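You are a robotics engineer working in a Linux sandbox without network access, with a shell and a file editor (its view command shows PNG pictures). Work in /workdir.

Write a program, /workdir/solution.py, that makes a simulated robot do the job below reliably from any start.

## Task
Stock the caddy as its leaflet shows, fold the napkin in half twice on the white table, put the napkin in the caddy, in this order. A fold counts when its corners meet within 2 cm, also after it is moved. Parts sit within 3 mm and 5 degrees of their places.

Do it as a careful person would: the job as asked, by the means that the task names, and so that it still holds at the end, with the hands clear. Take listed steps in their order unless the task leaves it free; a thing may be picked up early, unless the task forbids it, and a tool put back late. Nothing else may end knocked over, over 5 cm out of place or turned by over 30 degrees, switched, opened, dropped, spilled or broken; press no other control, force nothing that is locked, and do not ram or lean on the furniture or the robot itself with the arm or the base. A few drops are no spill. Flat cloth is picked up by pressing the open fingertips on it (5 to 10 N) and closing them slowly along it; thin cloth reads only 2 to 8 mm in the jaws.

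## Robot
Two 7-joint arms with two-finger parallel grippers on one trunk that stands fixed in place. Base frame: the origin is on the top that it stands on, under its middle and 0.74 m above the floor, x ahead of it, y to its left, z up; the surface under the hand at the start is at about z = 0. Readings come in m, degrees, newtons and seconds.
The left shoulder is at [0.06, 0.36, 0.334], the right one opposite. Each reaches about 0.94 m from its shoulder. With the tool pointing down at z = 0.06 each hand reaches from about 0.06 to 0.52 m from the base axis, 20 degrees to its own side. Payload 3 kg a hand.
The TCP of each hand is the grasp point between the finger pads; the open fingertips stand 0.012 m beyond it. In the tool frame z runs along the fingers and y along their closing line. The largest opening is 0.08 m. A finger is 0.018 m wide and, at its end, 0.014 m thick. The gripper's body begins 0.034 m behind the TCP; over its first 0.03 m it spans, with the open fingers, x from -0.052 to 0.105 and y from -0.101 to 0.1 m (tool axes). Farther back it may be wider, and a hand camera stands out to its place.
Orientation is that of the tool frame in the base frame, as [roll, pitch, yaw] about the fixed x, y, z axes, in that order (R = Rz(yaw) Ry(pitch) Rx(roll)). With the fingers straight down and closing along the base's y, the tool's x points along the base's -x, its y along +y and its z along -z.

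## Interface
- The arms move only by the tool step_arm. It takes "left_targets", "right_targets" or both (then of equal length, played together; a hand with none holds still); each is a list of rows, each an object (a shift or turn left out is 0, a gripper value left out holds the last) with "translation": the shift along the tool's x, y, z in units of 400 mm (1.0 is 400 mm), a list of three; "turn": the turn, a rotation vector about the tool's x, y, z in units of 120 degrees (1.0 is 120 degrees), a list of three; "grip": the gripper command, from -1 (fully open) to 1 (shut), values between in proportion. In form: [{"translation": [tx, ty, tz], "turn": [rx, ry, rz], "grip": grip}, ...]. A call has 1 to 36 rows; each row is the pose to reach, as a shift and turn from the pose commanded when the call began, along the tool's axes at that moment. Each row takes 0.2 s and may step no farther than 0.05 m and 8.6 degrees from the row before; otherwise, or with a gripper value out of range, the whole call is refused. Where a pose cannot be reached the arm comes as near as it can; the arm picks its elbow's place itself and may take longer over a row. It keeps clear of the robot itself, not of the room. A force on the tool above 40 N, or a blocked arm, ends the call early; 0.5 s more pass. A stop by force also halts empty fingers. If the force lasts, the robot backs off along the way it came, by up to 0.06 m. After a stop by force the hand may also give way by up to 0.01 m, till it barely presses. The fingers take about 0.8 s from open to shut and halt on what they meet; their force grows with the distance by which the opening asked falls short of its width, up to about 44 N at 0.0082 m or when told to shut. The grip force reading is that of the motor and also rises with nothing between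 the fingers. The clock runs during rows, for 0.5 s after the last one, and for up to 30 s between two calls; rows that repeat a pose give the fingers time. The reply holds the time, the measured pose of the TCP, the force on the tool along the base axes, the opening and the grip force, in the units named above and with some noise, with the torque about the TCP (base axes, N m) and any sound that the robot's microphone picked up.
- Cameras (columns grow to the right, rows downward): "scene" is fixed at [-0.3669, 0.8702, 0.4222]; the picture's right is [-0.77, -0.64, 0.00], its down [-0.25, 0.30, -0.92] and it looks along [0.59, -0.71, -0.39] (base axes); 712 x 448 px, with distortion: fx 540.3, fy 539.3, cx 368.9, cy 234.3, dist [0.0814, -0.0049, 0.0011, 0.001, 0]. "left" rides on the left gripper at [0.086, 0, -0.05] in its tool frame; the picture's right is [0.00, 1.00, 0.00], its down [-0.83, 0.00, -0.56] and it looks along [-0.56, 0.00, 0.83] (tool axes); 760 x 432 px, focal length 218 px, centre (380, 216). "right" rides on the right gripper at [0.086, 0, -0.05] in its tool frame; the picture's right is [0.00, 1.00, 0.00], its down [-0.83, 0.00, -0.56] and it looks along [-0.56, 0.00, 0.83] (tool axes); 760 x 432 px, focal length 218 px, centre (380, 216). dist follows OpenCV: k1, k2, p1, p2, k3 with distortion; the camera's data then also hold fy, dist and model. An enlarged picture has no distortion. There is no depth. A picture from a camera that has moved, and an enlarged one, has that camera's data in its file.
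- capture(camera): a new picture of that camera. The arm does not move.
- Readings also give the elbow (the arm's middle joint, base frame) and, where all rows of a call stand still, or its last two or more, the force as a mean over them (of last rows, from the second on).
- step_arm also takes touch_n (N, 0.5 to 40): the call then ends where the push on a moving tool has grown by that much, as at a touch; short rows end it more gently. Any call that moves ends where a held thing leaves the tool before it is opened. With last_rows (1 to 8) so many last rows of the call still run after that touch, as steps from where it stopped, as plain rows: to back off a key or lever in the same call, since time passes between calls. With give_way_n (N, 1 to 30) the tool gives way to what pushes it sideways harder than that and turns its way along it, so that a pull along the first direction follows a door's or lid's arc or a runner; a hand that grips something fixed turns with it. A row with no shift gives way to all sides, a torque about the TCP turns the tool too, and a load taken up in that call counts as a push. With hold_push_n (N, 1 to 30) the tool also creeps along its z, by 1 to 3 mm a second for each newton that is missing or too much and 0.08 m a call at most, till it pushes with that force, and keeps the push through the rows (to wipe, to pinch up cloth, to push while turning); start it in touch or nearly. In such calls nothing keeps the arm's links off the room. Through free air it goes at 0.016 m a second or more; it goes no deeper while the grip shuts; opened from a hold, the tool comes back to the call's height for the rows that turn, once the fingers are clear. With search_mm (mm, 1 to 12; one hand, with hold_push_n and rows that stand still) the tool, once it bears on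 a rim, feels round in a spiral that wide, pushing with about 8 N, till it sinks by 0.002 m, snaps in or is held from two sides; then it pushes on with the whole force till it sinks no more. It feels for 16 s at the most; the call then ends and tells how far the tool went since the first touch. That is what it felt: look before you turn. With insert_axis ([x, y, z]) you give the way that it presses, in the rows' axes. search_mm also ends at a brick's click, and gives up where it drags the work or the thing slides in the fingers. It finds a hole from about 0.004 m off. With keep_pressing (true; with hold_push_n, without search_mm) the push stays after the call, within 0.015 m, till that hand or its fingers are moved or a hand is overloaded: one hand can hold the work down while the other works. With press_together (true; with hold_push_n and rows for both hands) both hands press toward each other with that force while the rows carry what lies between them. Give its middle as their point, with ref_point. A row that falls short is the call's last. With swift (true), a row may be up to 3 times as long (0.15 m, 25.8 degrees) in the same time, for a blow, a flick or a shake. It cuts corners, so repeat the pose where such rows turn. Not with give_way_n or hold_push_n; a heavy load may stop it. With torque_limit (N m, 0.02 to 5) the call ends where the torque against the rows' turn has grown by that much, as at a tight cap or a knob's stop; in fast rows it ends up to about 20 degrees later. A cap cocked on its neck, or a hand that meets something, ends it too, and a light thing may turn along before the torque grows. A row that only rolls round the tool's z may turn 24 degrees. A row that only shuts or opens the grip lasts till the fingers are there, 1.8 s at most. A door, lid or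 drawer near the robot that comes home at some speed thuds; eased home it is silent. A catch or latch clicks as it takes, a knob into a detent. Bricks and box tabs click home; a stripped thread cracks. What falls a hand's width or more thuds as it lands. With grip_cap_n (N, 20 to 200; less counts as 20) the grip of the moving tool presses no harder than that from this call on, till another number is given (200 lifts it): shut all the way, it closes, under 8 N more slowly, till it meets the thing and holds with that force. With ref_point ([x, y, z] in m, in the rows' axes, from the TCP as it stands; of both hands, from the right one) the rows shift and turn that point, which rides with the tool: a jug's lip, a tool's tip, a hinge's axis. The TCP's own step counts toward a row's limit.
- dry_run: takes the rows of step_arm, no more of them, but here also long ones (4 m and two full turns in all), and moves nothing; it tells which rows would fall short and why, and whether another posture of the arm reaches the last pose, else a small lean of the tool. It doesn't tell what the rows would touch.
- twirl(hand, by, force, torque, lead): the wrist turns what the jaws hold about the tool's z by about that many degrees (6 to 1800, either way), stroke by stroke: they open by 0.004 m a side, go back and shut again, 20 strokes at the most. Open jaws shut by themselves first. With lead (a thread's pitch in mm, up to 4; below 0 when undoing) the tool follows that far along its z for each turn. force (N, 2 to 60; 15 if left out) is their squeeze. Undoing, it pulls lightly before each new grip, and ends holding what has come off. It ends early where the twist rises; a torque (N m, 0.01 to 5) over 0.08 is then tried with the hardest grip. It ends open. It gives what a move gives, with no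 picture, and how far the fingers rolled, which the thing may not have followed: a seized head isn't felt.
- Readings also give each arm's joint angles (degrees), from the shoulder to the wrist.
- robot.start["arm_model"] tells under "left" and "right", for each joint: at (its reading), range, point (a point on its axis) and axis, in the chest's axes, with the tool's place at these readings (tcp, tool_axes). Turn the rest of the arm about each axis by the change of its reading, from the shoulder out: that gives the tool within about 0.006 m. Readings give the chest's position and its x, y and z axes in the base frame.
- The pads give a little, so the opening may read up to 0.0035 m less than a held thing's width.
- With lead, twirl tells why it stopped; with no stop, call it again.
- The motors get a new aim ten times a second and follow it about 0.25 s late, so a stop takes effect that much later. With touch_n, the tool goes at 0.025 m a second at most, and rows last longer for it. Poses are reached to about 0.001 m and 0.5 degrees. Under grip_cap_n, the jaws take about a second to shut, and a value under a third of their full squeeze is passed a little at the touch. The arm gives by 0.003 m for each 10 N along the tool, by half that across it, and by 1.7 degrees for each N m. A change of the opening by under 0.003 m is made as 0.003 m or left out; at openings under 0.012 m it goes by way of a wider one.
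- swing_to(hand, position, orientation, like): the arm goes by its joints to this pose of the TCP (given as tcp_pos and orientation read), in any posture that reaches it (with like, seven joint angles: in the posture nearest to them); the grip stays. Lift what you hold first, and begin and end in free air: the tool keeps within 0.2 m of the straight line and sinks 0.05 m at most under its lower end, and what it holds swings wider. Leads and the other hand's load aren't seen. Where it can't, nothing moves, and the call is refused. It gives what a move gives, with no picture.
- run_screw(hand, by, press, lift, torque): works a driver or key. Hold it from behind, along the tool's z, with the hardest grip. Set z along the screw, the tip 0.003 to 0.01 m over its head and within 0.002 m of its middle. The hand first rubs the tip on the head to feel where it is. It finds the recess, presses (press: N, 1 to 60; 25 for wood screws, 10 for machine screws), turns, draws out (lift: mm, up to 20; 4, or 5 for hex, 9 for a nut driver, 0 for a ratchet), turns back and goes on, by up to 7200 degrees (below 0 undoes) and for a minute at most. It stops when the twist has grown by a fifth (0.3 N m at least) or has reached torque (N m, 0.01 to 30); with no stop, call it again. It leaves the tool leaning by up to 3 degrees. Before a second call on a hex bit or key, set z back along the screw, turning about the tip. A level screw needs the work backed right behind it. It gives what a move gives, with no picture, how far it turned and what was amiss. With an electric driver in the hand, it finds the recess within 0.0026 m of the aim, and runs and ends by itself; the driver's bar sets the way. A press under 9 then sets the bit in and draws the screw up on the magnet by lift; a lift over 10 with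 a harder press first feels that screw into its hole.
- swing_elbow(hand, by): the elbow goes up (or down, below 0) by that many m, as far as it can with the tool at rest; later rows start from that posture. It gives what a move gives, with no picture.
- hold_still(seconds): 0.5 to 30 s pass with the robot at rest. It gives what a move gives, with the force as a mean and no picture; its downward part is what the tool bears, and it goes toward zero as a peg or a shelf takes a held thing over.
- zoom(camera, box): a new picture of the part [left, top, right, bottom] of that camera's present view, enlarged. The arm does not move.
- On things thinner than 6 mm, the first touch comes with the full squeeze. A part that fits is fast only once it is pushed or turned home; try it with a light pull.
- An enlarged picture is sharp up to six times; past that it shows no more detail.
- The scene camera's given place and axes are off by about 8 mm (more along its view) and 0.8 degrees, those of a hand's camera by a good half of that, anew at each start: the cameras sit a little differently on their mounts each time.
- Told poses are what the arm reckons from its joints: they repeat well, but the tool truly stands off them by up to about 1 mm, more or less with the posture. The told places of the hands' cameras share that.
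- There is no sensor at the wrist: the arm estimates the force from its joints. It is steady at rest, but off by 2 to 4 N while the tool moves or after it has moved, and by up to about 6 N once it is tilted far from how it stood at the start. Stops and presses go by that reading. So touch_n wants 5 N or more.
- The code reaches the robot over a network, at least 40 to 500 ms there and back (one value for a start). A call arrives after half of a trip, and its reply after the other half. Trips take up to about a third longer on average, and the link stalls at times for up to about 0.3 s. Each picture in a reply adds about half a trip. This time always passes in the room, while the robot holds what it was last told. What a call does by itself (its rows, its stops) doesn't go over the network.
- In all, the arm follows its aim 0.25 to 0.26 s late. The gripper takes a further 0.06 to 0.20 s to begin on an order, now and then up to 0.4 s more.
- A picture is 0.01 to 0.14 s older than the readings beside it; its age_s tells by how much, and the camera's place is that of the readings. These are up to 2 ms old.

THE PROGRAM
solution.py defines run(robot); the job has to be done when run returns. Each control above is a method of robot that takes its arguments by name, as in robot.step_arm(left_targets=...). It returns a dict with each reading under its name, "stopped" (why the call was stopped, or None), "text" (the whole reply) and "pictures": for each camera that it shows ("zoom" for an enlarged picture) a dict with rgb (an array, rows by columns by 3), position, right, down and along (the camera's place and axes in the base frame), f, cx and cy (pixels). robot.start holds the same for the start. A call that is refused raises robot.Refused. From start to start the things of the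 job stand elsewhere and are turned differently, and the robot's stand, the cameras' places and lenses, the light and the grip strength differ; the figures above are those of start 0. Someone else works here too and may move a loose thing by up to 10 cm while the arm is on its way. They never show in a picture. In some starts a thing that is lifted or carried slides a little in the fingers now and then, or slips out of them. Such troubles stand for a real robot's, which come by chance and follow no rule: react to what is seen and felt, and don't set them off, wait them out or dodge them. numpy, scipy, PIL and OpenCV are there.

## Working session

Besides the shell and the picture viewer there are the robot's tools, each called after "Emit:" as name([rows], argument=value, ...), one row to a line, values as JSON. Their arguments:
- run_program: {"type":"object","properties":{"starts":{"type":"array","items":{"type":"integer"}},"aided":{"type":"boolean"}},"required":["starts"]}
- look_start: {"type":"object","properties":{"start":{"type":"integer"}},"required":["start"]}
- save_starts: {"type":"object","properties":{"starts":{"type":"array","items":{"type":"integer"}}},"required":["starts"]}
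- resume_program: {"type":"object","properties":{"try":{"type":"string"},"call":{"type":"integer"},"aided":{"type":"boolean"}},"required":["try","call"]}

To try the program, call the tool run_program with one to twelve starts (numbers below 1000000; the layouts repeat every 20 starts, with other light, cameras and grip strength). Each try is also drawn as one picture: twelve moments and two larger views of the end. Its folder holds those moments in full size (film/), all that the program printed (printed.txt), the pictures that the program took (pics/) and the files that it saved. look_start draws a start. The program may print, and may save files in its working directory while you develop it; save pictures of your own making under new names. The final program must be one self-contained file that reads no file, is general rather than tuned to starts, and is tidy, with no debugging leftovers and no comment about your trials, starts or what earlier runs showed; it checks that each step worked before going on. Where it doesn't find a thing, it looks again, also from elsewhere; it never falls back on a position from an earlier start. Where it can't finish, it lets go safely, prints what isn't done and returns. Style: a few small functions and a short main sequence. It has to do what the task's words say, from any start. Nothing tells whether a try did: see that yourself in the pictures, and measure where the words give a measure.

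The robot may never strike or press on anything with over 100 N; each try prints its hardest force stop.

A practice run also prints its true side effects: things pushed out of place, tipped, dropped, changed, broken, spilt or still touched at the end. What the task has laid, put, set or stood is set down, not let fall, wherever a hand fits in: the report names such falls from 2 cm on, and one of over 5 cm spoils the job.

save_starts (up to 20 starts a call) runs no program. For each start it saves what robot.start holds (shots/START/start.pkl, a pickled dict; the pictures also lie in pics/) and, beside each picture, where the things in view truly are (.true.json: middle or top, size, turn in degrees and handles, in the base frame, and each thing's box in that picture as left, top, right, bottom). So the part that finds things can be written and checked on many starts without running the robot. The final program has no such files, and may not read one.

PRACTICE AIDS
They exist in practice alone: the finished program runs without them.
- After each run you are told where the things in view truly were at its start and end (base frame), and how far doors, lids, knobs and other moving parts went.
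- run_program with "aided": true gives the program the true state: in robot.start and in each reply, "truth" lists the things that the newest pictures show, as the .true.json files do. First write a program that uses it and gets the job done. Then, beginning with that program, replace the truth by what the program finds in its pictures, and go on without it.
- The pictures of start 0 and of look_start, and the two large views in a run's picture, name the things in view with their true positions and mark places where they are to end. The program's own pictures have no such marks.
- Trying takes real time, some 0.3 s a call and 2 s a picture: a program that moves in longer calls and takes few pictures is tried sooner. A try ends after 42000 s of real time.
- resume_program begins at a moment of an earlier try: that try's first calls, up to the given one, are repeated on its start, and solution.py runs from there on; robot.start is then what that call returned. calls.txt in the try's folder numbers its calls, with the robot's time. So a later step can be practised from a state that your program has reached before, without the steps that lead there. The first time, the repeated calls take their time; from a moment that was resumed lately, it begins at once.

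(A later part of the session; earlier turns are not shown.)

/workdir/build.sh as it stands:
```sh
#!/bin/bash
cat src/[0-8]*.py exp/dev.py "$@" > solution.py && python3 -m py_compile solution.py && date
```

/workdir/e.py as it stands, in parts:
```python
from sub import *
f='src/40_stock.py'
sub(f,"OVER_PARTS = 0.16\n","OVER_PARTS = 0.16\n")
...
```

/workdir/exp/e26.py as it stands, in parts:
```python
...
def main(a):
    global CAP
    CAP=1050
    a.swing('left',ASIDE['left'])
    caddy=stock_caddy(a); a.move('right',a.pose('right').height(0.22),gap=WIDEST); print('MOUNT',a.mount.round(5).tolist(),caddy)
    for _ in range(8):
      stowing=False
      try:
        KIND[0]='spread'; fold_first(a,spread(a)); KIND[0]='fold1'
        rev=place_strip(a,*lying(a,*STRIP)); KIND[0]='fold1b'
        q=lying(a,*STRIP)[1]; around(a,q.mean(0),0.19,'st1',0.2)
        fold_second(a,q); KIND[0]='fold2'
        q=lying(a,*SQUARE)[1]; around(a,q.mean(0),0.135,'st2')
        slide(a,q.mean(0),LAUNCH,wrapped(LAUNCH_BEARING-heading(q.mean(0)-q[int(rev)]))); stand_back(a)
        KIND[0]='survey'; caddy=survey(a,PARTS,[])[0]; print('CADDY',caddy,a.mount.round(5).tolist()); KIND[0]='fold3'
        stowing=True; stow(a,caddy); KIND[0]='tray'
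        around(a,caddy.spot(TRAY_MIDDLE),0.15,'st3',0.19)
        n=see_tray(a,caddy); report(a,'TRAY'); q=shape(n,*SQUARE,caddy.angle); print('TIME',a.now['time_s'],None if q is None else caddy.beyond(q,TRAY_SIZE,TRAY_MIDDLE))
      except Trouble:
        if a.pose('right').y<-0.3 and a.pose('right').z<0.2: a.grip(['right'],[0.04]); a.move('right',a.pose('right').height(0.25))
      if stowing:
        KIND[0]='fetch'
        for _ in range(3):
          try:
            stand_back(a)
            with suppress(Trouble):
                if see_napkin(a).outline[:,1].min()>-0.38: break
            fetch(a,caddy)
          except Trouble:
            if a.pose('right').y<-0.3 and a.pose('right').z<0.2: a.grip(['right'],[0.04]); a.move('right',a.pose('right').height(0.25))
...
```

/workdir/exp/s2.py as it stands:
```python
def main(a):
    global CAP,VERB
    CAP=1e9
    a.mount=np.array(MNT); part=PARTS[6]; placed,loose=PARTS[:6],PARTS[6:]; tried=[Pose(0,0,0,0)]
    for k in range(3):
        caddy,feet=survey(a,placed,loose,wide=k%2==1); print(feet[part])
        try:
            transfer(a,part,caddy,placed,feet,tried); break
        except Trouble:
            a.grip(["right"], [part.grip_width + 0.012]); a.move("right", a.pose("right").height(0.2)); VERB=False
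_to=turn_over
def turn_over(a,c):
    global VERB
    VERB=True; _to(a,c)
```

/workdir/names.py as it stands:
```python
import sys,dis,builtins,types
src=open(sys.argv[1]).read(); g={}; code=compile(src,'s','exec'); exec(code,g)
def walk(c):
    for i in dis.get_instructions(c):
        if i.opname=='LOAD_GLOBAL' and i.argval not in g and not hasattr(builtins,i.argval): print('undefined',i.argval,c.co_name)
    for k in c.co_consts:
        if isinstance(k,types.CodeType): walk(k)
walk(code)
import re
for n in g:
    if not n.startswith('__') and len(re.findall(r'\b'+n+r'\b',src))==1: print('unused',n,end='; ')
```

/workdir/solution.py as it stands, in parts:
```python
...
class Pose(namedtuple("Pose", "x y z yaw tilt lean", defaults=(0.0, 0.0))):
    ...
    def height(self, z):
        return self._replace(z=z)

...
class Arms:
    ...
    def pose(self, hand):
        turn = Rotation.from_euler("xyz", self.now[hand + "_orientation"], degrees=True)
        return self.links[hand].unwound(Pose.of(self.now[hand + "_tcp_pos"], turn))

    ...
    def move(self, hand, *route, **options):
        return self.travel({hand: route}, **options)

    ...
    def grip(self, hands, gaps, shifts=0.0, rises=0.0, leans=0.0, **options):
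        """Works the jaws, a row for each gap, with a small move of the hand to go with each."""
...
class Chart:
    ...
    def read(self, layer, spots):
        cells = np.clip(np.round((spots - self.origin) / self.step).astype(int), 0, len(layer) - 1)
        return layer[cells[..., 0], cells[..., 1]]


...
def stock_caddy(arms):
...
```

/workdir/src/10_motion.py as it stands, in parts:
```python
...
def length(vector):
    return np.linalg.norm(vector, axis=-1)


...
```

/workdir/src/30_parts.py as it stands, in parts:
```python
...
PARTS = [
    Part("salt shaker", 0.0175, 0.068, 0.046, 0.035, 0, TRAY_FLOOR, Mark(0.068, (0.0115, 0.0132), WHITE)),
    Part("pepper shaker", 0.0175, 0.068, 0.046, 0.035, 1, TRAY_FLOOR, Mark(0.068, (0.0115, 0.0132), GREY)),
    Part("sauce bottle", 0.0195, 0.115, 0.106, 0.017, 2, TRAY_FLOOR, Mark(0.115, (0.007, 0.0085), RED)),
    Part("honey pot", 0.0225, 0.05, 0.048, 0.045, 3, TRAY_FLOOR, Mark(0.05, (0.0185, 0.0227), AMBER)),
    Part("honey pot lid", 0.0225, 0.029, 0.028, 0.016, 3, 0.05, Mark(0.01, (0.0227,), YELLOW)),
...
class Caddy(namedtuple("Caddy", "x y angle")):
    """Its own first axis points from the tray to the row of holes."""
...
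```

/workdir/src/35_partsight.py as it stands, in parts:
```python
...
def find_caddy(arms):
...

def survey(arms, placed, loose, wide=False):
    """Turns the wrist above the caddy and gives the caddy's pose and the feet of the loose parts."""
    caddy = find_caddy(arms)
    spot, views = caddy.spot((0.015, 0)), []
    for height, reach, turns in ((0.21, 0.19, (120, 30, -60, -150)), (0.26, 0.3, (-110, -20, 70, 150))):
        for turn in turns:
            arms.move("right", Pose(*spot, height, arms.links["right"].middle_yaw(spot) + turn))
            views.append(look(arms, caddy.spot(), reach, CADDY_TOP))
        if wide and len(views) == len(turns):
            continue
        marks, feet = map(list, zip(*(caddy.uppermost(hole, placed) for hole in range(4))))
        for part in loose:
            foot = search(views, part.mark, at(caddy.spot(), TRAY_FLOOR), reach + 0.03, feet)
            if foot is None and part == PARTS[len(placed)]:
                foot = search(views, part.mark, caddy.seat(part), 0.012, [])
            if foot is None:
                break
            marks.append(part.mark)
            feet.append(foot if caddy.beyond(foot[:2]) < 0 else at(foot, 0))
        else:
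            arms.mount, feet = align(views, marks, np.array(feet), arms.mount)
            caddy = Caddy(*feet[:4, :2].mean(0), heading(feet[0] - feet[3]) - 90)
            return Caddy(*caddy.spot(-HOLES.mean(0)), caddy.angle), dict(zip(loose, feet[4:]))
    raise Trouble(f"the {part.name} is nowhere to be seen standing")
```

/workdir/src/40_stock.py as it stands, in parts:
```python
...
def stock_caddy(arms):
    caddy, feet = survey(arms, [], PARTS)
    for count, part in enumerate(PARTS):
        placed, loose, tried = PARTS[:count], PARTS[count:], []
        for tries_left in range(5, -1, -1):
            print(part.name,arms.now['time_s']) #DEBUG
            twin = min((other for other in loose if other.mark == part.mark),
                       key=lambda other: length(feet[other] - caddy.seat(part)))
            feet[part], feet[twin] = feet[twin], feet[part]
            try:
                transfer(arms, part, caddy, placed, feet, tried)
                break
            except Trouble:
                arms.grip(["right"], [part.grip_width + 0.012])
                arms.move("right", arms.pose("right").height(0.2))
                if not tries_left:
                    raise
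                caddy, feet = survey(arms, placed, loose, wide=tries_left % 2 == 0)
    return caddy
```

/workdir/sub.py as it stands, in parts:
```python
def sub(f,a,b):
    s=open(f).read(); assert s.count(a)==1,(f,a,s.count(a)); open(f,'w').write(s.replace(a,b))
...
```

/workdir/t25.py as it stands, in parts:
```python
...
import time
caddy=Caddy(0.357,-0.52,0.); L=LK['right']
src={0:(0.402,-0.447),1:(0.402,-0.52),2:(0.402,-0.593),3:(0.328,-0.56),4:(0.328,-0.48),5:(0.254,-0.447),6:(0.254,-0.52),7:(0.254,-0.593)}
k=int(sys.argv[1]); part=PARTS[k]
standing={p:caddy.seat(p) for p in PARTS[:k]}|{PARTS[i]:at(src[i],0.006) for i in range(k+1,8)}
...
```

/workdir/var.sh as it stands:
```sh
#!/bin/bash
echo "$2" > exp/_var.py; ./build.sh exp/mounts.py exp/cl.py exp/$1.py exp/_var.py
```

View /workdir/view/m.jpg

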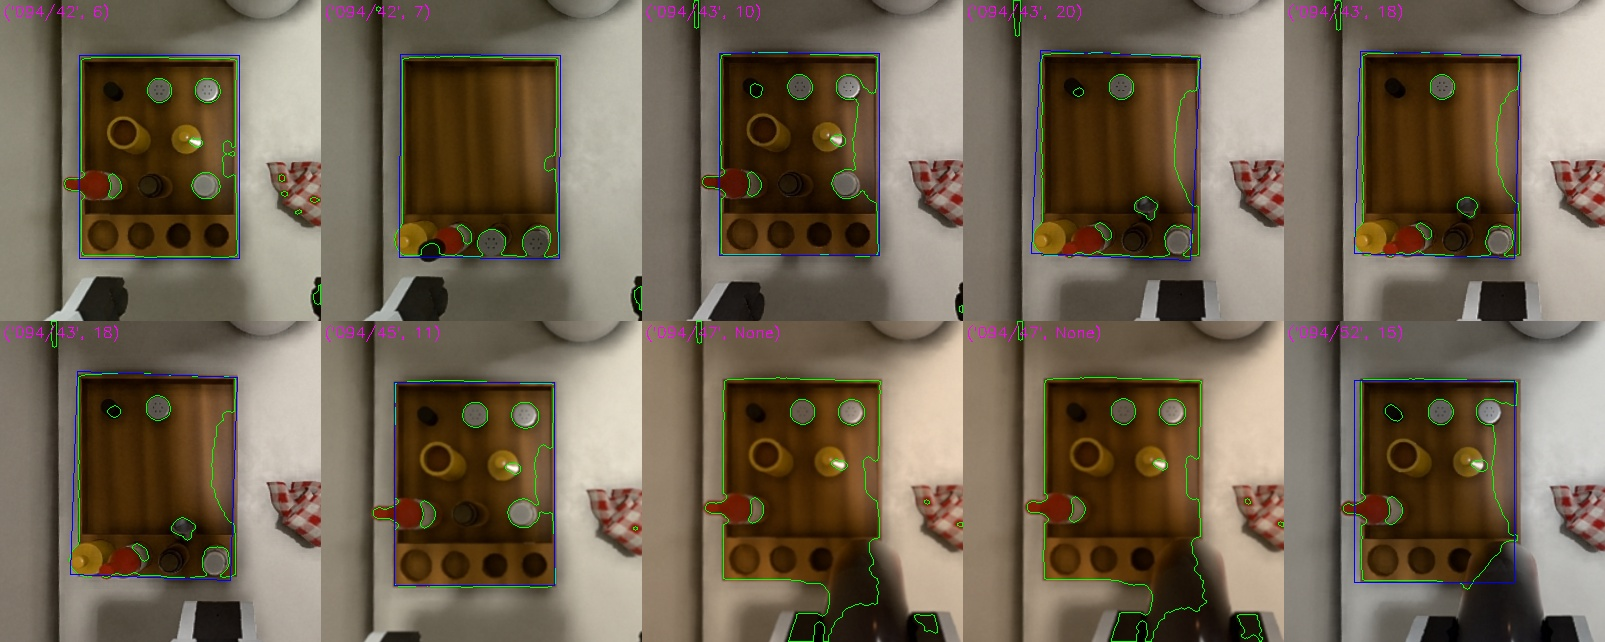

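```bash
cd /workdir && python3 - <<'EOF'
from sub import *
f='src/35_partsight.py'
sub(f,'def survey(arms, placed, loose, wide=False):','def survey(arms, placed, loose, known=None, wide=False):')
sub(f,'''    caddy = find_caddy(arms)
''','''    caddy = find_caddy(arms)
    if known and length(caddy.corners - known.corners).max() < 0.03:
        caddy = known
''')
sub('src/40_stock.py','survey(arms, placed, loose, wide=','survey(arms, placed, loose, caddy, wide=')
sub('exp/s2.py','range(3)','range(4)')
sub('exp/s2.py','survey(a,placed,loose,wide','survey(a,placed,loose,Caddy(0.3565,-0.5195,0.),wide')
sub('exp/s2.py','VERB=True; ','')
sub('exp/e26.py','survey(a,PARTS,[])','survey(a,PARTS,[],caddy)')
EOF
sed -i '/shot(arms,.meet.)/d' src/40_stock.py; ./var.sh s2 "MNT=[0.00147, -0.00077, 0.0031, -0.00225, 0.001, 0.00061]"
```

```text
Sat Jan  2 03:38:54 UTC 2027
```

Emit:
resume_program(try="103_start62", call=130, aided=true)

```text
start 62: the program ran to its end; ended at 397 s after 138 calls; force stops 0; side effects: none; picture: runs/107_start62/film.png
truly, at the start (base frame, m): white salt shaker middle [0.402, -0.447, 0.04], turned 90.0 degrees; black pepper shaker middle [0.402, -0.52, 0.04], turned 90.0 degrees; hot sauce bottle middle [0.402, -0.593, 0.064], turned -90.0 degrees; honey pot middle [0.328, -0.56, 0.031], turned 90.0 degrees; honey pot lid middle [0.328, -0.48, 0.021], turned 90.0 degrees; steel shaker cap middle [0.254, -0.447, 0.014], turned 90.0 degrees; steel shaker cap middle [0.254, -0.52, 0.014], turned 90.0 degrees; black sauce cap middle [0.254, -0.593, 0.015], turned 90.0 degrees; napkin middle [0.411, -0.239, 0.024], its own corners [[0.364, -0.354, 0.004], [0.411, -0.261, 0.001], [0.502, -0.132, 0.001], [0.342, -0.228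, 0.006]], 22% lying open; white table top [0.365, -0.085, 0.0], turned -90.0 degrees; caddy top [0.328, -0.52, 0.006], turned -90.0 degrees; wooden table caddy middle [0.357, -0.52, 0.011], turned -90.0 degrees; leaflet middle [0.632, 0.228, 0.133], turned -94.0 degrees
truly, at the end (base frame, m): white salt shaker middle [0.478, -0.434, 0.04], turned 91.0 degrees; black pepper shaker middle [0.478, -0.49, 0.04], turned 90.0 degrees; hot sauce bottle middle [0.477, -0.55, 0.064], turned -90.0 degrees; honey pot middle [0.476, -0.607, 0.031], turned 90.0 degrees; honey pot lid middle [0.475, -0.607, 0.065], turned 91.0 degrees; steel shaker cap middle [0.478, -0.434, 0.072], turned 91.0 degrees; steel shaker cap middle [0.478, -0.49, 0.072], turned 118.0 degrees; black sauce cap middle [0.254, -0.593, 0.015], turned 90.0 degrees; napkin middle [0.411, -0.239, 0.024], its own corners [[0.364, -0.354, 0.004], [0.411, -0.261, 0.001], [0.502, -0.132, 0.001], [0.342, -0.228, 0.006]], 22% lying open; white table top [0.365, -0.085, 0.0], turned -90.0 degrees; caddy top [0.328, -0.52, 0.006], turned -90.0 degrees; wooden table caddy middle [0.357, -0.52, 0.011], turned -90.0 degrees; blue shorts middle [0.334, 0.352, 0.04], its own corners (two of the hem, then the upper outer ends) [[0.391, 0.168, 0.034], [0.407, 0.186, 0.042], [0.487, 0.3, 0.033], [0.487, 0.289, 0.042]], the middle of its top edge [0.495, 0.48, 0.048], 33% lying open; folded beige shorts middle [0.346, 0.325, 0.024], turned -89.0 degrees; folded grey shorts middle [0.338, 0.322, 0.008], turned -91.0 degrees; leaflet middle [0.632, 0.228, 0.133], turned -94.0 degrees
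```

```bash
cd /workdir; grep -v "^[. ]*$" runs/107_start62/printed.txt | grep -v "lowered.* 10\.\|   T " | cut -c1-200
```

```text
     search 0.41/0.19     search 0.60/0.11[ 0.339  -0.4855  0.006 ]
     sighted [1.3 0.9] 0.43/0.43
     sighted [0.6 0.8] 0.55/0.55
     lowered [0 0] 9.7
     lowered [-1.3  0. ] 9.4
     lowered [0.7 1.1] 9.5
     lowered [ 0.7 -1.1] 9.5
     lowered [-0.6  1.1] 9.4
     lowered [-0.7 -1.1] 9.6
     lowered [1.3 0. ] 9.5
     lowered [-2.2 -1.3] 9.6
     lowered [0.  2.5] 9.6
     lowered [ 2.2 -1.3] 9.6
     lowered [-2.2  1.2] 9.6
     lowered [-0.  -2.5] 9.6
     lowered [2.2 1.2] 9.4
TROUBLE the pepper cap does not go into its place
     search 0.40/0.25     search 0.58/0.14[ 0.2592 -0.3004  0.    ]
     sighted [1.2 0.8] 0.56/0.56
     sighted [ 1.8 -2.9] 0.48/0.48
     lowered [-1.3  0. ] 9.8
     lowered [0.7 1.1] 9.8
     lowered [ 0.7 -1.1] 8.7
     lowered [-0.6  1.1] 9.7
     lowered [-0.7 -1.1] 1.5
     sighted [-0.   1.2] 0.54/0.54
real 401.99237513542175 03:45:51
```

```bash
cd /workdir && python3 - <<'EOF'
s=open('exp/e26.py').read()
s=s.replace("CAP=1050","CAP=1130").replace("""      except Trouble:
        if a.pose('right').y<-0.3 and a.pose('right').z<0.2: a.grip(['right'],[0.04]); a.move('right',a.pose('right').height(0.25))
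      if stowing""","""      except (Trouble,ValueError,IndexError,TypeError,AttributeError,cv2.error) as e:
        if not isinstance(e,Trouble): import traceback; traceback.print_exc(file=__import__('sys').stdout)
        if a.pose('right').y<-0.3 and a.pose('right').z<0.2: a.grip(['right'],[0.04]); a.move('right',a.pose('right').height(0.25))
      if stowing""")
s=s.replace("    caddy=stock_caddy(a); a.move","    caddy=Caddy(0.357,-0.52,0.)\n    with suppress(Trouble): caddy=stock_caddy(a)\n    a.move")
open('exp/e26.py','w').write(s)
EOF
./build.sh exp/mounts.py exp/cl.py exp/e26.py && python3 names.py solution.py
```

```text
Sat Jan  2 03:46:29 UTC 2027
unused draglay; unused begin; 
```

Emit:
run_program(starts=[66,67,68,69,70,71,72,73,74,75,76,77], aided=true)

```text
start 66: the program ran to its end; ended at 1130 s after 494 calls; force stops 0; side effects: none; picture: runs/108_start66/film.png
truly, at the start (base frame, m): white salt shaker middle [0.402, -0.447, 0.04], turned 90.0 degrees; black pepper shaker middle [0.402, -0.52, 0.04], turned 90.0 degrees; hot sauce bottle middle [0.402, -0.593, 0.064], turned -90.0 degrees; honey pot middle [0.328, -0.56, 0.031], turned 90.0 degrees; honey pot lid middle [0.328, -0.48, 0.021], turned 90.0 degrees; steel shaker cap middle [0.254, -0.447, 0.014], turned 90.0 degrees; steel shaker cap middle [0.254, -0.52, 0.014], turned 90.0 degrees; black sauce cap middle [0.254, -0.593, 0.015], turned 90.0 degrees; napkin middle [0.411, -0.239, 0.024], its own corners [[0.364, -0.354, 0.004], [0.411, -0.261, 0.001], [0.502, -0.132, 0.001], [0.342, -0.228, 0.006]], 22% lying open; white table top [0.365, -0.085, 0.0], turned -90.0 degrees; caddy top [0.328, -0.52, 0.006], turned -90.0 degrees; wooden table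 caddy middle [0.357, -0.52, 0.011], turned -90.0 degrees; leaflet middle [0.67, 0.295, 0.133], turned -87.0 degrees
truly, at the end (base frame, m): white salt shaker middle [0.478, -0.433, 0.04], turned 91.0 degrees; black pepper shaker middle [0.478, -0.49, 0.04], turned 90.0 degrees; hot sauce bottle middle [0.478, -0.549, 0.064], turned -90.0 degrees; honey pot middle [0.478, -0.607, 0.031], turned 92.0 degrees; honey pot lid middle [0.478, -0.607, 0.065], turned 85.0 degrees; steel shaker cap middle [0.478, -0.433, 0.072], turned 90.0 degrees; steel shaker cap middle [0.478, -0.49, 0.072], turned 90.0 degrees; black sauce cap middle [0.478, -0.549, 0.115], turned 90.0 degrees; napkin middle [0.343, -0.169, 0.012], its own corners [[0.479, -0.186, 0.001], [0.472, -0.114, 0.013], [0.247, -0.146, 0.001], [0.363, -0.081, 0.005]], 35% lying open; white table top [0.365, -0.085, 0.0], turned -90.0 degrees; caddy top [0.329, -0.52, 0.006], turned -90.0 degrees; wooden table caddy middle [0.358, -0.52, 0.011], turned -90.0 degrees

start 67: the program ran to its end; ended at 1132 s after 541 calls; force stops 0; side effects: none; picture: runs/108_start67/film.png
truly, at the start (base frame, m): white salt shaker middle [0.402, -0.447, 0.04], turned 90.0 degrees; black pepper shaker middle [0.402, -0.52, 0.04], turned 90.0 degrees; hot sauce bottle middle [0.402, -0.593, 0.064], turned -90.0 degrees; honey pot middle [0.328, -0.56, 0.031], turned 90.0 degrees; honey pot lid middle [0.328, -0.48, 0.021], turned 90.0 degrees; steel shaker cap middle [0.254, -0.447, 0.014], turned 90.0 degrees; steel shaker cap middle [0.254, -0.52, 0.014], turned 90.0 degrees; black sauce cap middle [0.254, -0.593, 0.015], turned 90.0 degrees; napkin middle [0.411, -0.239, 0.024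], its own corners [[0.364, -0.354, 0.004], [0.411, -0.261, 0.001], [0.502, -0.132, 0.001], [0.342, -0.228, 0.006]], 22% lying open; white table top [0.365, -0.085, 0.0], turned -90.0 degrees; caddy top [0.328, -0.52, 0.006], turned -90.0 degrees; wooden table caddy middle [0.357, -0.52, 0.011], turned -90.0 degrees; leaflet middle [0.639, 0.263, 0.133], turned -93.0 degrees
truly, at the end (base frame, m): white salt shaker middle [0.479, -0.432, 0.04], turned 91.0 degrees; black pepper shaker middle [0.478, -0.491, 0.04], turned 90.0 degrees; hot sauce bottle middle [0.478, -0.549, 0.064], turned -88.0 degrees; honey pot middle [0.478, -0.606, 0.031], turned 90.0 degrees; honey pot lid middle [0.479, -0.606, 0.065], turned 90.0 degrees; steel shaker cap middle [0.479, -0.432, 0.072], turned 90.0 degrees; steel shaker cap middle [0.478, -0.491, 0.072], turned 87.0 degrees; black sauce cap middle [0.478, -0.549, 0.115], turned 91.0 degrees; napkin middle [0.421, -0.161, 0.002], its own corners [[0.589, -0.232, 0.001], [0.59, -0.23, 0.001], [0.361, 0.012, 0.006], [0.363, 0.01, 0.005]], 51% lying open; white table top [0.365, -0.085, 0.0], turned -90.0 degrees; caddy top [0.329, -0.52, 0.006], turned -90.0 degrees; wooden table caddy middle [0.358, -0.52, 0.011], turned -90.0 degrees; blue shorts middle [0.334, 0.352, 0.04], its own corners (two of the hem, then the upper outer ends) [[0.391, 0.168, 0.034], [0.407, 0.186, 0.042], [0.487, 0.3, 0.033], [0.487, 0.289, 0.042]], the middle of its top edge [0.495, 0.48, 0.048], 33% lying open; folded beige shorts middle [0.346, 0.325, 0.024], turned -89.0 degrees; folded grey shorts middle [0.338, 0.322, 0.008], turned -91.0 degrees; leaflet middle [0.639, 0.263, 0.133], turned -93.0 degrees

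start 68: the program ran to its end; ended at 1130 s after 554 calls; force stops 1, the hardest at 45 N; side effects: none; picture: runs/108_start68/film.png
truly, at the start (base frame, m): white salt shaker middle [0.402, -0.447, 0.04], turned 90.0 degrees; black pepper shaker middle [0.402, -0.52, 0.04], turned 90.0 degrees; hot sauce bottle middle [0.402, -0.593, 0.064], turned -90.0 degrees; honey pot middle [0.328, -0.56, 0.031], turned 90.0 degrees; honey pot lid middle [0.328, -0.48, 0.021], turned 90.0 degrees; steel shaker cap middle [0.254, -0.447, 0.014], turned 90.0 degrees; steel shaker cap middle [0.254, -0.52, 0.014], turned 90.0 degrees; black sauce cap middle [0.254, -0.593, 0.015], turned 90.0 degrees; napkin middle [0.411, -0.239, 0.024], its own corners [[0.364, -0.354, 0.004], [0.411, -0.261, 0.001], [0.502, -0.132, 0.001], [0.342, -0.228, 0.006]], 22% lying open; white table top [0.365, -0.085, 0.0], turned -90.0 degrees; caddy top [0.328, -0.52, 0.006], turned -90.0 degrees; wooden table caddy middle [0.357, -0.52, 0.011], turned -90.0 degrees; leaflet middle [0.66, 0.186, 0.133], turned -88.0 degrees
truly, at the end (base frame, m): white salt shaker middle [0.478, -0.433, 0.04], turned 90.0 degrees; black pepper shaker middle [0.478, -0.491, 0.04], turned 91.0 degrees; hot sauce bottle middle [0.478, -0.549, 0.064], turned -89.0 degrees; honey pot middle [0.479, -0.607, 0.031], turned 91.0 degrees; honey pot lid middle [0.479, -0.607, 0.065], turned 90.0 degrees; steel shaker cap middle [0.478, -0.433, 0.072], turned 90.0 degrees; steel shaker cap middle [0.478, -0.491, 0.072], turned 89.0 degrees; black sauce cap middle [0.478, -0.549, 0.115], turned 90.0 degrees; napkin middle [0.493, -0.119, 0.013], its own corners [[0.599, -0.172,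 0.014], [0.527, -0.104, 0.031], [0.371, -0.021, 0.002], [0.626, -0.192, 0.018]], 28% lying open; white table top [0.365, -0.085, 0.0], turned -90.0 degrees; caddy top [0.329, -0.52, 0.006], turned -90.0 degrees; wooden table caddy middle [0.358, -0.52, 0.011], turned -90.0 degrees; leaflet middle [0.66, 0.186, 0.133], turned -88.0 degrees; folded beige shorts middle [0.346, 0.325, 0.024], turned -89.0 degrees; folded grey shorts middle [0.338, 0.322, 0.008], turned -91.0 degrees; blue shorts middle [0.334, 0.352, 0.04], its own corners (two of the hem, then the upper outer ends) [[0.391, 0.168, 0.034], [0.407, 0.186, 0.042], [0.487, 0.3, 0.033], [0.487, 0.289, 0.042]], the middle of its top edge [0.495, 0.48, 0.048], 33% lying open

start 69: the program ran to its end; ended at 1134 s after 511 calls; force stops 0; side effects: tc napkin is still touched; picture: runs/108_start69/film.png
truly, at the start (base frame, m): white salt shaker middle [0.402, -0.447, 0.04], turned 90.0 degrees; black pepper shaker middle [0.402, -0.52, 0.04], turned 90.0 degrees; hot sauce bottle middle [0.402, -0.593, 0.064], turned -90.0 degrees; honey pot middle [0.328, -0.56, 0.031], turned 90.0 degrees; honey pot lid middle [0.328, -0.48, 0.021], turned 90.0 degrees; steel shaker cap middle [0.254, -0.447, 0.014], turned 90.0 degrees; steel shaker cap middle [0.254, -0.52, 0.014], turned 90.0 degrees; black sauce cap middle [0.254, -0.593, 0.015], turned 90.0 degrees; napkin middle [0.411, -0.239, 0.024], its own corners [[0.364, -0.354, 0.004], [0.411, -0.261, 0.001], [0.502, -0.132, 0.001], [0.342, -0.228, 0.006]], 22% lying open; white table top [0.365, -0.085, 0.0], turned -90.0 degrees; caddy top [0.328, -0.52, 0.006], turned -90.0 degrees; wooden table caddy middle [0.357,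 -0.52, 0.011], turned -90.0 degrees; leaflet middle [0.626, 0.28, 0.133], turned -89.0 degrees
truly, at the end (base frame, m): white salt shaker middle [0.479, -0.432, 0.04], turned 91.0 degrees; black pepper shaker middle [0.479, -0.491, 0.04], turned 90.0 degrees; hot sauce bottle middle [0.477, -0.549, 0.064], turned -90.0 degrees; steel shaker cap middle [0.479, -0.432, 0.072], turned 90.0 degrees; steel shaker cap middle [0.479, -0.491, 0.072], turned 88.0 degrees; napkin middle [0.338, -0.19, 0.009], its own corners [[0.385, -0.213, 0.001], [0.504, -0.173, 0.001], [0.41, -0.348, 0.004], [0.231, -0.139, 0.045]], 37% lying open; white table top [0.365, -0.085, 0.0], turned -90.0 degrees; caddy top [0.329, -0.52, 0.006], turned -90.0 degrees; wooden table caddy middle [0.358, -0.52, 0.011], turned -90.0 degrees

start 70: the program ran to its end; ended at 1130 s after 549 calls; force stops 0; side effects: none; picture: runs/108_start70/film.png
truly, at the start (base frame, m): white salt shaker middle [0.402, -0.447, 0.04], turned 90.0 degrees; black pepper shaker middle [0.402, -0.52, 0.04], turned 90.0 degrees; hot sauce bottle middle [0.402, -0.593, 0.064], turned -90.0 degrees; honey pot middle [0.328, -0.56, 0.031], turned 90.0 degrees; honey pot lid middle [0.328, -0.48, 0.021], turned 90.0 degrees; steel shaker cap middle [0.254, -0.447, 0.014], turned 90.0 degrees; steel shaker cap middle [0.254, -0.52, 0.014], turned 90.0 degrees; black sauce cap middle [0.254, -0.593, 0.015], turned 90.0 degrees; napkin middle [0.411, -0.239, 0.024], its own corners [[0.364, -0.354, 0.004], [0.411, -0.261, 0.001], [0.502, -0.132, 0.001], [0.342, -0.228, 0.006]], 22% lying open; white table top [0.365, -0.085, 0.0], turned -90.0 degrees; caddy top [0.328, -0.52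, 0.006], turned -90.0 degrees; wooden table caddy middle [0.357, -0.52, 0.011], turned -90.0 degrees; leaflet middle [0.64, 0.301, 0.133], turned -91.0 degrees
truly, at the end (base frame, m): white salt shaker middle [0.478, -0.431, 0.04], turned 90.0 degrees; black pepper shaker middle [0.478, -0.489, 0.04], turned 90.0 degrees; hot sauce bottle middle [0.478, -0.547, 0.064], turned -91.0 degrees; honey pot middle [0.477, -0.606, 0.031], turned 90.0 degrees; honey pot lid middle [0.477, -0.607, 0.065], turned 90.0 degrees; steel shaker cap middle [0.478, -0.431, 0.072], turned 90.0 degrees; steel shaker cap middle [0.478, -0.489, 0.072], turned 90.0 degrees; black sauce cap middle [0.478, -0.547, 0.115], turned 89.0 degrees; napkin middle [0.336, -0.047, 0.015], its own corners [[0.475, 0.048, 0.009], [0.3, 0.043, 0.001], [0.222, -0.044, 0.001], [0.477, 0.007, 0.004]], 31% lying open; white table top [0.365, -0.085, 0.0], turned -90.0 degrees; caddy top [0.329, -0.519, 0.006], turned -90.0 degrees; wooden table caddy middle [0.358, -0.519, 0.011], turned -90.0 degrees; folded beige shorts middle [0.346, 0.325, 0.024], turned -89.0 degrees; blue shorts middle [0.334, 0.352, 0.04], its own corners (two of the hem, then the upper outer ends) [[0.391, 0.168, 0.034], [0.407, 0.186, 0.042], [0.487, 0.3, 0.033], [0.487, 0.289, 0.042]], the middle of its top edge [0.495, 0.48, 0.048], 33% lying open; folded grey shorts middle [0.338, 0.322, 0.008], turned -91.0 degrees

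start 71: the program ran to its end; ended at 1131 s after 546 calls; force stops 1, the hardest at 41 N; side effects: none; picture: runs/108_start71/film.png
truly, at the start (base frame, m): white salt shaker middle [0.402, -0.447, 0.04], turned 90.0 degrees; black pepper shaker middle [0.402, -0.52, 0.04], turned 90.0 degrees; hot sauce bottle middle [0.402, -0.593, 0.064], turned -90.0 degrees; honey pot middle [0.328, -0.56, 0.031], turned 90.0 degrees; honey pot lid middle [0.328, -0.48, 0.021], turned 90.0 degrees; steel shaker cap middle [0.254, -0.447, 0.014], turned 90.0 degrees; steel shaker cap middle [0.254, -0.52, 0.014], turned 90.0 degrees; black sauce cap middle [0.254, -0.593, 0.015], turned 90.0 degrees; napkin middle [0.411, -0.239, 0.024], its own corners [[0.364, -0.354, 0.004], [0.411, -0.261, 0.001], [0.502, -0.132, 0.001], [0.342, -0.228, 0.006]], 22% lying open; white table top [0.365, -0.085, 0.0], turned -90.0 degrees; caddy top [0.328, -0.52, 0.006], turned -90.0 degrees; wooden table caddy middle [0.357, -0.52, 0.011], turned -90.0 degrees; leaflet middle [0.65, 0.236, 0.133], turned -101.0 degrees
truly, at the end (base frame, m): white salt shaker middle [0.478, -0.431, 0.04], turned 91.0 degrees; black pepper shaker middle [0.477, -0.489, 0.04], turned 90.0 degrees; hot sauce bottle middle [0.478, -0.547, 0.064], turned -90.0 degrees; honey pot middle [0.478, -0.605, 0.031], turned 90.0 degrees; honey pot lid middle [0.479, -0.606, 0.065], turned 91.0 degrees; steel shaker cap middle [0.478, -0.431, 0.072], turned 90.0 degrees; steel shaker cap middle [0.477, -0.489, 0.072], turned 87.0 degrees; black sauce cap middle [0.478, -0.547, 0.115], turned 90.0 degrees; napkin middle [0.39, -0.145, 0.002], its own corners [[0.398, 0.08, 0.001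], [0.607, -0.165, 0.001], [0.424, -0.341, 0.001], [0.223, -0.079, 0.002]], 85% lying open; white table top [0.365, -0.085, 0.0], turned -90.0 degrees; caddy top [0.329, -0.519, 0.006], turned -90.0 degrees; blue shorts middle [0.334, 0.352, 0.04], its own corners (two of the hem, then the upper outer ends) [[0.391, 0.168, 0.034], [0.407, 0.186, 0.042], [0.487, 0.3, 0.033], [0.487, 0.289, 0.042]], the middle of its top edge [0.495, 0.48, 0.048], 33% lying open; folded beige shorts middle [0.346, 0.325, 0.024], turned -89.0 degrees; folded grey shorts middle [0.338, 0.322, 0.008], turned -91.0 degrees; leaflet middle [0.65, 0.236, 0.133], turned -101.0 degrees; wooden table caddy middle [0.358, -0.519, 0.011], turned -90.0 degrees

start 72: the program ran to its end; ended at 1130 s after 475 calls; force stops 0; side effects: tc napkin is still touched; picture: runs/108_start72/film.png
truly, at the start (base frame, m): white salt shaker middle [0.402, -0.447, 0.04], turned 90.0 degrees; black pepper shaker middle [0.402, -0.52, 0.04], turned 90.0 degrees; hot sauce bottle middle [0.402, -0.593, 0.064], turned -90.0 degrees; honey pot middle [0.328, -0.56, 0.031], turned 90.0 degrees; honey pot lid middle [0.328, -0.48, 0.021], turned 90.0 degrees; steel shaker cap middle [0.254, -0.447, 0.014], turned 90.0 degrees; steel shaker cap middle [0.254, -0.52, 0.014], turned 90.0 degrees; black sauce cap middle [0.254, -0.593, 0.015], turned 90.0 degrees; napkin middle [0.411, -0.239, 0.024], its own corners [[0.364, -0.354, 0.004], [0.411, -0.261, 0.001], [0.502, -0.132, 0.001], [0.342, -0.228, 0.006]], 22% lying open; white table top [0.365, -0.085, 0.0], turned -90.0 degrees; caddy top [0.328, -0.52, 0.006], turned -90.0 degrees; wooden table caddy middle [0.357, -0.52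, 0.011], turned -90.0 degrees; leaflet middle [0.625, 0.179, 0.133], turned -93.0 degrees
truly, at the end (base frame, m): white salt shaker middle [0.478, -0.432, 0.04], turned 90.0 degrees; black pepper shaker middle [0.478, -0.49, 0.04], turned 91.0 degrees; hot sauce bottle middle [0.477, -0.549, 0.064], turned -90.0 degrees; steel shaker cap middle [0.478, -0.432, 0.072], turned 90.0 degrees; steel shaker cap middle [0.478, -0.49, 0.072], turned 90.0 degrees; napkin middle [0.316, -0.136, 0.009], its own corners [[0.457, -0.139, 0.004], [0.167, -0.06, 0.052], [0.37, 0.024, 0.001], [0.461, -0.287, 0.001]], 50% lying open; white table top [0.365, -0.085, 0.0], turned -90.0 degrees; caddy top [0.328, -0.52, 0.006], turned -90.0 degrees; leaflet middle [0.625, 0.179, 0.133], turned -93.0 degrees; folded beige shorts middle [0.346, 0.325, 0.024], turned -89.0 degrees; folded grey shorts middle [0.338, 0.322, 0.008], turned -91.0 degrees; blue shorts middle [0.334, 0.352, 0.04], its own corners (two of the hem, then the upper outer ends) [[0.391, 0.168, 0.034], [0.407, 0.186, 0.042], [0.487, 0.3, 0.033], [0.487, 0.289, 0.042]], the middle of its top edge [0.495, 0.48, 0.048], 33% lying open

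start 73: the program ran to its end; ended at 1134 s after 585 calls; force stops 0; side effects: tc napkin is still touched; picture: runs/108_start73/film.png
truly, at the start (base frame, m): white salt shaker middle [0.402, -0.447, 0.04], turned 90.0 degrees; black pepper shaker middle [0.402, -0.52, 0.04], turned 90.0 degrees; hot sauce bottle middle [0.402, -0.593, 0.064], turned -90.0 degrees; honey pot middle [0.328, -0.56, 0.031], turned 90.0 degrees; honey pot lid middle [0.328, -0.48, 0.021], turned 90.0 degrees; steel shaker cap middle [0.254, -0.447, 0.014], turned 90.0 degrees; steel shaker cap middle [0.254, -0.52, 0.014], turned 90.0 degrees; black sauce cap middle [0.254, -0.593, 0.015], turned 90.0 degrees; napkin middle [0.411, -0.239, 0.024], its own corners [[0.364, -0.354, 0.004], [0.411, -0.261, 0.001], [0.502, -0.132, 0.001], [0.342, -0.228, 0.006]], 22% lying open; white table top [0.365, -0.085, 0.0], turned -90.0 degrees; caddy top [0.328, -0.52, 0.006], turned -90.0 degrees; wooden table caddy middle [0.357, -0.52, 0.011], turned -90.0 degrees; leaflet middle [0.671, 0.192, 0.133], turned -86.0 degrees
truly, at the end (base frame, m): white salt shaker middle [0.477, -0.432, 0.04], turned 90.0 degrees; black pepper shaker middle [0.478, -0.491, 0.04], turned 90.0 degrees; hot sauce bottle middle [0.478, -0.548, 0.064], turned -90.0 degrees; honey pot middle [0.477, -0.606, 0.031], turned 90.0 degrees; honey pot lid middle [0.478, -0.606, 0.065], turned 90.0 degrees; steel shaker cap middle [0.477, -0.432, 0.072], turned 90.0 degrees; steel shaker cap middle [0.478, -0.491, 0.072], turned 88.0 degrees; black sauce cap middle [0.478, -0.548, 0.115], turned 90.0 degrees; napkin middle [0.304, -0.522, 0.011], its own corners [[0.379, -0.45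, 0.013], [0.378, -0.449, 0.009], [0.374, -0.474, 0.025], [0.371, -0.447, 0.015]], 23% lying open; caddy top [0.329, -0.52, 0.006], turned -90.0 degrees; wooden table caddy middle [0.358, -0.52, 0.011], turned -90.0 degrees; blue shorts middle [0.334, 0.352, 0.04], its own corners (two of the hem, then the upper outer ends) [[0.391, 0.168, 0.034], [0.407, 0.186, 0.042], [0.487, 0.3, 0.033], [0.487, 0.289, 0.042]], the middle of its top edge [0.495, 0.48, 0.048], 33% lying open; folded beige shorts middle [0.346, 0.325, 0.024], turned -89.0 degrees; folded grey shorts middle [0.338, 0.322, 0.008], turned -91.0 degrees; leaflet middle [0.671, 0.192, 0.133], turned -86.0 degrees

start 74: the program ran to its end; ended at 1133 s after 537 calls; force stops 0; side effects: tc napkin is still touched; picture: runs/108_start74/film.png
truly, at the start (base frame, m): white salt shaker middle [0.402, -0.447, 0.04], turned 90.0 degrees; black pepper shaker middle [0.402, -0.52, 0.04], turned 90.0 degrees; hot sauce bottle middle [0.402, -0.593, 0.064], turned -90.0 degrees; honey pot middle [0.328, -0.56, 0.031], turned 90.0 degrees; honey pot lid middle [0.328, -0.48, 0.021], turned 90.0 degrees; steel shaker cap middle [0.254, -0.447, 0.014], turned 90.0 degrees; steel shaker cap middle [0.254, -0.52, 0.014], turned 90.0 degrees; black sauce cap middle [0.254, -0.593, 0.015], turned 90.0 degrees; napkin middle [0.411, -0.239, 0.024], its own corners [[0.364, -0.354, 0.004], [0.411, -0.261, 0.001], [0.502, -0.132, 0.001], [0.342, -0.228, 0.006]], 22% lying open; white table top [0.365, -0.085, 0.0], turned -90.0 degrees; caddy top [0.328, -0.52, 0.006], turned -90.0 degrees; wooden table caddy middle [0.357, -0.52, 0.011], turned -90.0 degrees; leaflet middle [0.643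, 0.239, 0.133], turned -94.0 degrees
truly, at the end (base frame, m): white salt shaker middle [0.478, -0.433, 0.04], turned 90.0 degrees; black pepper shaker middle [0.478, -0.49, 0.04], turned 90.0 degrees; hot sauce bottle middle [0.478, -0.549, 0.064], turned -90.0 degrees; honey pot middle [0.477, -0.607, 0.031], turned 90.0 degrees; honey pot lid middle [0.477, -0.607, 0.065], turned 90.0 degrees; steel shaker cap middle [0.478, -0.433, 0.072], turned 90.0 degrees; steel shaker cap middle [0.478, -0.49, 0.072], turned 90.0 degrees; black sauce cap middle [0.478, -0.549, 0.115], turned 90.0 degrees; napkin middle [0.444, -0.09, 0.209], its own corners [[0.557, -0.205, 0.322], [0.513, -0.209, 0.059], [0.326, 0.023, 0.054], [0.363, 0.038, 0.33]], 12% lying open; white table top [0.365, -0.085, 0.0], turned -90.0 degrees; caddy top [0.328, -0.52, 0.006], turned -90.0 degrees; leaflet middle [0.643, 0.239, 0.133], turned -94.0 degrees

start 75: the program ran to its end; ended at 1132 s after 541 calls; force stops 0; side effects: tc napkin is still touched; picture: runs/108_start75/film.png
truly, at the start (base frame, m): white salt shaker middle [0.402, -0.447, 0.04], turned 90.0 degrees; black pepper shaker middle [0.402, -0.52, 0.04], turned 90.0 degrees; hot sauce bottle middle [0.402, -0.593, 0.064], turned -90.0 degrees; honey pot middle [0.328, -0.56, 0.031], turned 90.0 degrees; honey pot lid middle [0.328, -0.48, 0.021], turned 90.0 degrees; steel shaker cap middle [0.254, -0.447, 0.014], turned 90.0 degrees; steel shaker cap middle [0.254, -0.52, 0.014], turned 90.0 degrees; black sauce cap middle [0.254, -0.593, 0.015], turned 90.0 degrees; napkin middle [0.411, -0.239, 0.024], its own corners [[0.364, -0.354, 0.004], [0.411, -0.261, 0.001], [0.502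, -0.132, 0.001], [0.342, -0.228, 0.006]], 22% lying open; white table top [0.365, -0.085, 0.0], turned -90.0 degrees; caddy top [0.328, -0.52, 0.006], turned -90.0 degrees; wooden table caddy middle [0.357, -0.52, 0.011], turned -90.0 degrees; leaflet middle [0.673, 0.241, 0.133], turned -88.0 degrees
truly, at the end (base frame, m): white salt shaker middle [0.478, -0.432, 0.04], turned 90.0 degrees; black pepper shaker middle [0.478, -0.49, 0.04], turned 89.0 degrees; hot sauce bottle middle [0.477, -0.549, 0.064], turned -89.0 degrees; steel shaker cap middle [0.478, -0.432, 0.072], turned 90.0 degrees; steel shaker cap middle [0.478, -0.49, 0.072], turned 88.0 degrees; napkin middle [0.39, -0.157, 0.002], its own corners [[0.605, -0.204, 0.003], [0.399, 0.051, 0.001], [0.215, -0.073, 0.001], [0.415, -0.319, 0.001]], 77% lying open; white table top [0.365, -0.085, 0.0], turned -90.0 degrees; caddy top [0.329, -0.52, 0.006], turned -90.0 degrees; wooden table caddy middle [0.358, -0.52, 0.011], turned -90.0 degrees; folded beige shorts middle [0.346, 0.325, 0.024], turned -89.0 degrees; folded grey shorts middle [0.338, 0.322, 0.008], turned -91.0 degrees; blue shorts middle [0.334, 0.352, 0.04], its own corners (two of the hem, then the upper outer ends) [[0.391, 0.168, 0.034], [0.407, 0.186, 0.042], [0.487, 0.3, 0.033], [0.487, 0.289, 0.042]], the middle of its top edge [0.495, 0.48, 0.048], 33% lying open

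start 76: the program ran to its end; ended at 1132 s after 566 calls; force stops 0; side effects: tc napkin is still touched; picture: runs/108_start76/film.png
truly, at the start (base frame, m): white salt shaker middle [0.402, -0.447, 0.04], turned 90.0 degrees; black pepper shaker middle [0.402, -0.52, 0.04], turned 90.0 degrees; hot sauce bottle middle [0.402, -0.593, 0.064], turned -90.0 degrees; honey pot middle [0.328, -0.56, 0.031], turned 90.0 degrees; honey pot lid middle [0.328, -0.48, 0.021], turned 90.0 degrees; steel shaker cap middle [0.254, -0.447, 0.014], turned 90.0 degrees; steel shaker cap middle [0.254, -0.52, 0.014], turned 90.0 degrees; black sauce cap middle [0.254, -0.593, 0.015], turned 90.0 degrees; napkin middle [0.411, -0.239, 0.024], its own corners [[0.363, -0.354, 0.004], [0.411, -0.261, 0.001], [0.502, -0.132, 0.001], [0.342, -0.228, 0.006]], 22% lying open; white table top [0.365, -0.085, 0.0], turned -90.0 degrees; caddy top [0.328, -0.52, 0.006], turned -90.0 degrees; wooden table caddy middle [0.357, -0.52, 0.011], turned -90.0 degrees; leaflet middle [0.643, 0.296, 0.133], turned -94.0 degrees
truly, at the end (base frame, m): white salt shaker middle [0.478, -0.433, 0.04], turned 91.0 degrees; black pepper shaker middle [0.478, -0.491, 0.04], turned 90.0 degrees; hot sauce bottle middle [0.477, -0.549, 0.064], turned -90.0 degrees; honey pot middle [0.478, -0.607, 0.031], turned 90.0 degrees; honey pot lid middle [0.479, -0.607, 0.065], turned 91.0 degrees; steel shaker cap middle [0.478, -0.433, 0.072], turned 90.0 degrees; steel shaker cap middle [0.478, -0.491, 0.072], turned 90.0 degrees; napkin middle [0.465, -0.105, 0.271], its own corners [[0.371, 0.007, 0.334], [0.54, -0.16, 0.244], [0.519, -0.151, 0.156], [0.42, -0.002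, 0.142]], 10% lying open; white table top [0.365, -0.085, 0.0], turned -90.0 degrees; caddy top [0.328, -0.52, 0.006], turned -90.0 degrees

start 77: the program ran to its end; ended at 1132 s after 444 calls; force stops 0; side effects: none; picture: runs/108_start77/film.png
truly, at the start (base frame, m): white salt shaker middle [0.402, -0.447, 0.04], turned 90.0 degrees; black pepper shaker middle [0.402, -0.52, 0.04], turned 90.0 degrees; hot sauce bottle middle [0.402, -0.593, 0.064], turned -90.0 degrees; honey pot middle [0.328, -0.56, 0.031], turned 90.0 degrees; honey pot lid middle [0.328, -0.48, 0.021], turned 90.0 degrees; steel shaker cap middle [0.254, -0.447, 0.014], turned 90.0 degrees; steel shaker cap middle [0.254, -0.52, 0.014], turned 90.0 degrees; black sauce cap middle [0.254, -0.593, 0.015], turned 90.0 degrees; napkin middle [0.411, -0.239, 0.024], its own corners [[0.364, -0.354, 0.004], [0.411, -0.261, 0.001], [0.502, -0.132, 0.001], [0.342, -0.228, 0.006]], 22% lying open; white table top [0.365, -0.085, 0.0], turned -90.0 degrees; caddy top [0.328, -0.52, 0.006], turned -90.0 degrees; wooden table caddy middle [0.357, -0.52, 0.011], turned -90.0 degrees; leaflet middle [0.675, 0.244, 0.133], turned -88.0 degrees
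truly, at the end (base frame, m): white salt shaker middle [0.478, -0.434, 0.04], turned 90.0 degrees; black pepper shaker middle [0.479, -0.491, 0.04], turned 90.0 degrees; hot sauce bottle middle [0.478, -0.549, 0.064], turned -91.0 degrees; honey pot middle [0.478, -0.607, 0.031], turned 90.0 degrees; honey pot lid middle [0.478, -0.608, 0.065], turned 91.0 degrees; steel shaker cap middle [0.478, -0.434, 0.072], turned 90.0 degrees; steel shaker cap middle [0.479, -0.491, 0.072], turned 90.0 degrees; black sauce cap middle [0.478, -0.549, 0.115], turned 90.0 degrees; napkin middle [0.288, -0.082, 0.013], its own corners [[0.415, -0.021, 0.002], [0.354, -0.251, 0.001], [0.241, -0.181, 0.004], [0.143, -0.029, 0.001]], 35% lying open; white table top [0.365, -0.085, 0.0], turned -90.0 degrees; caddy top [0.329, -0.52, 0.006], turned -90.0 degrees; blue shorts middle [0.334, 0.352, 0.04], its own corners (two of the hem, then the upper outer ends) [[0.391, 0.168, 0.034], [0.407, 0.186, 0.042], [0.487, 0.3, 0.033], [0.487, 0.289, 0.042]], the middle of its top edge [0.495, 0.48, 0.048], 33% lying open; folded beige shorts middle [0.346, 0.325, 0.024], turned -89.0 degrees; folded grey shorts middle [0.338, 0.322, 0.008], turned -91.0 degrees; leaflet middle [0.675, 0.244, 0.133], turned -88.0 degrees; wooden table caddy middle [0.358, -0.52, 0.011], turned -90.0 degrees
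```

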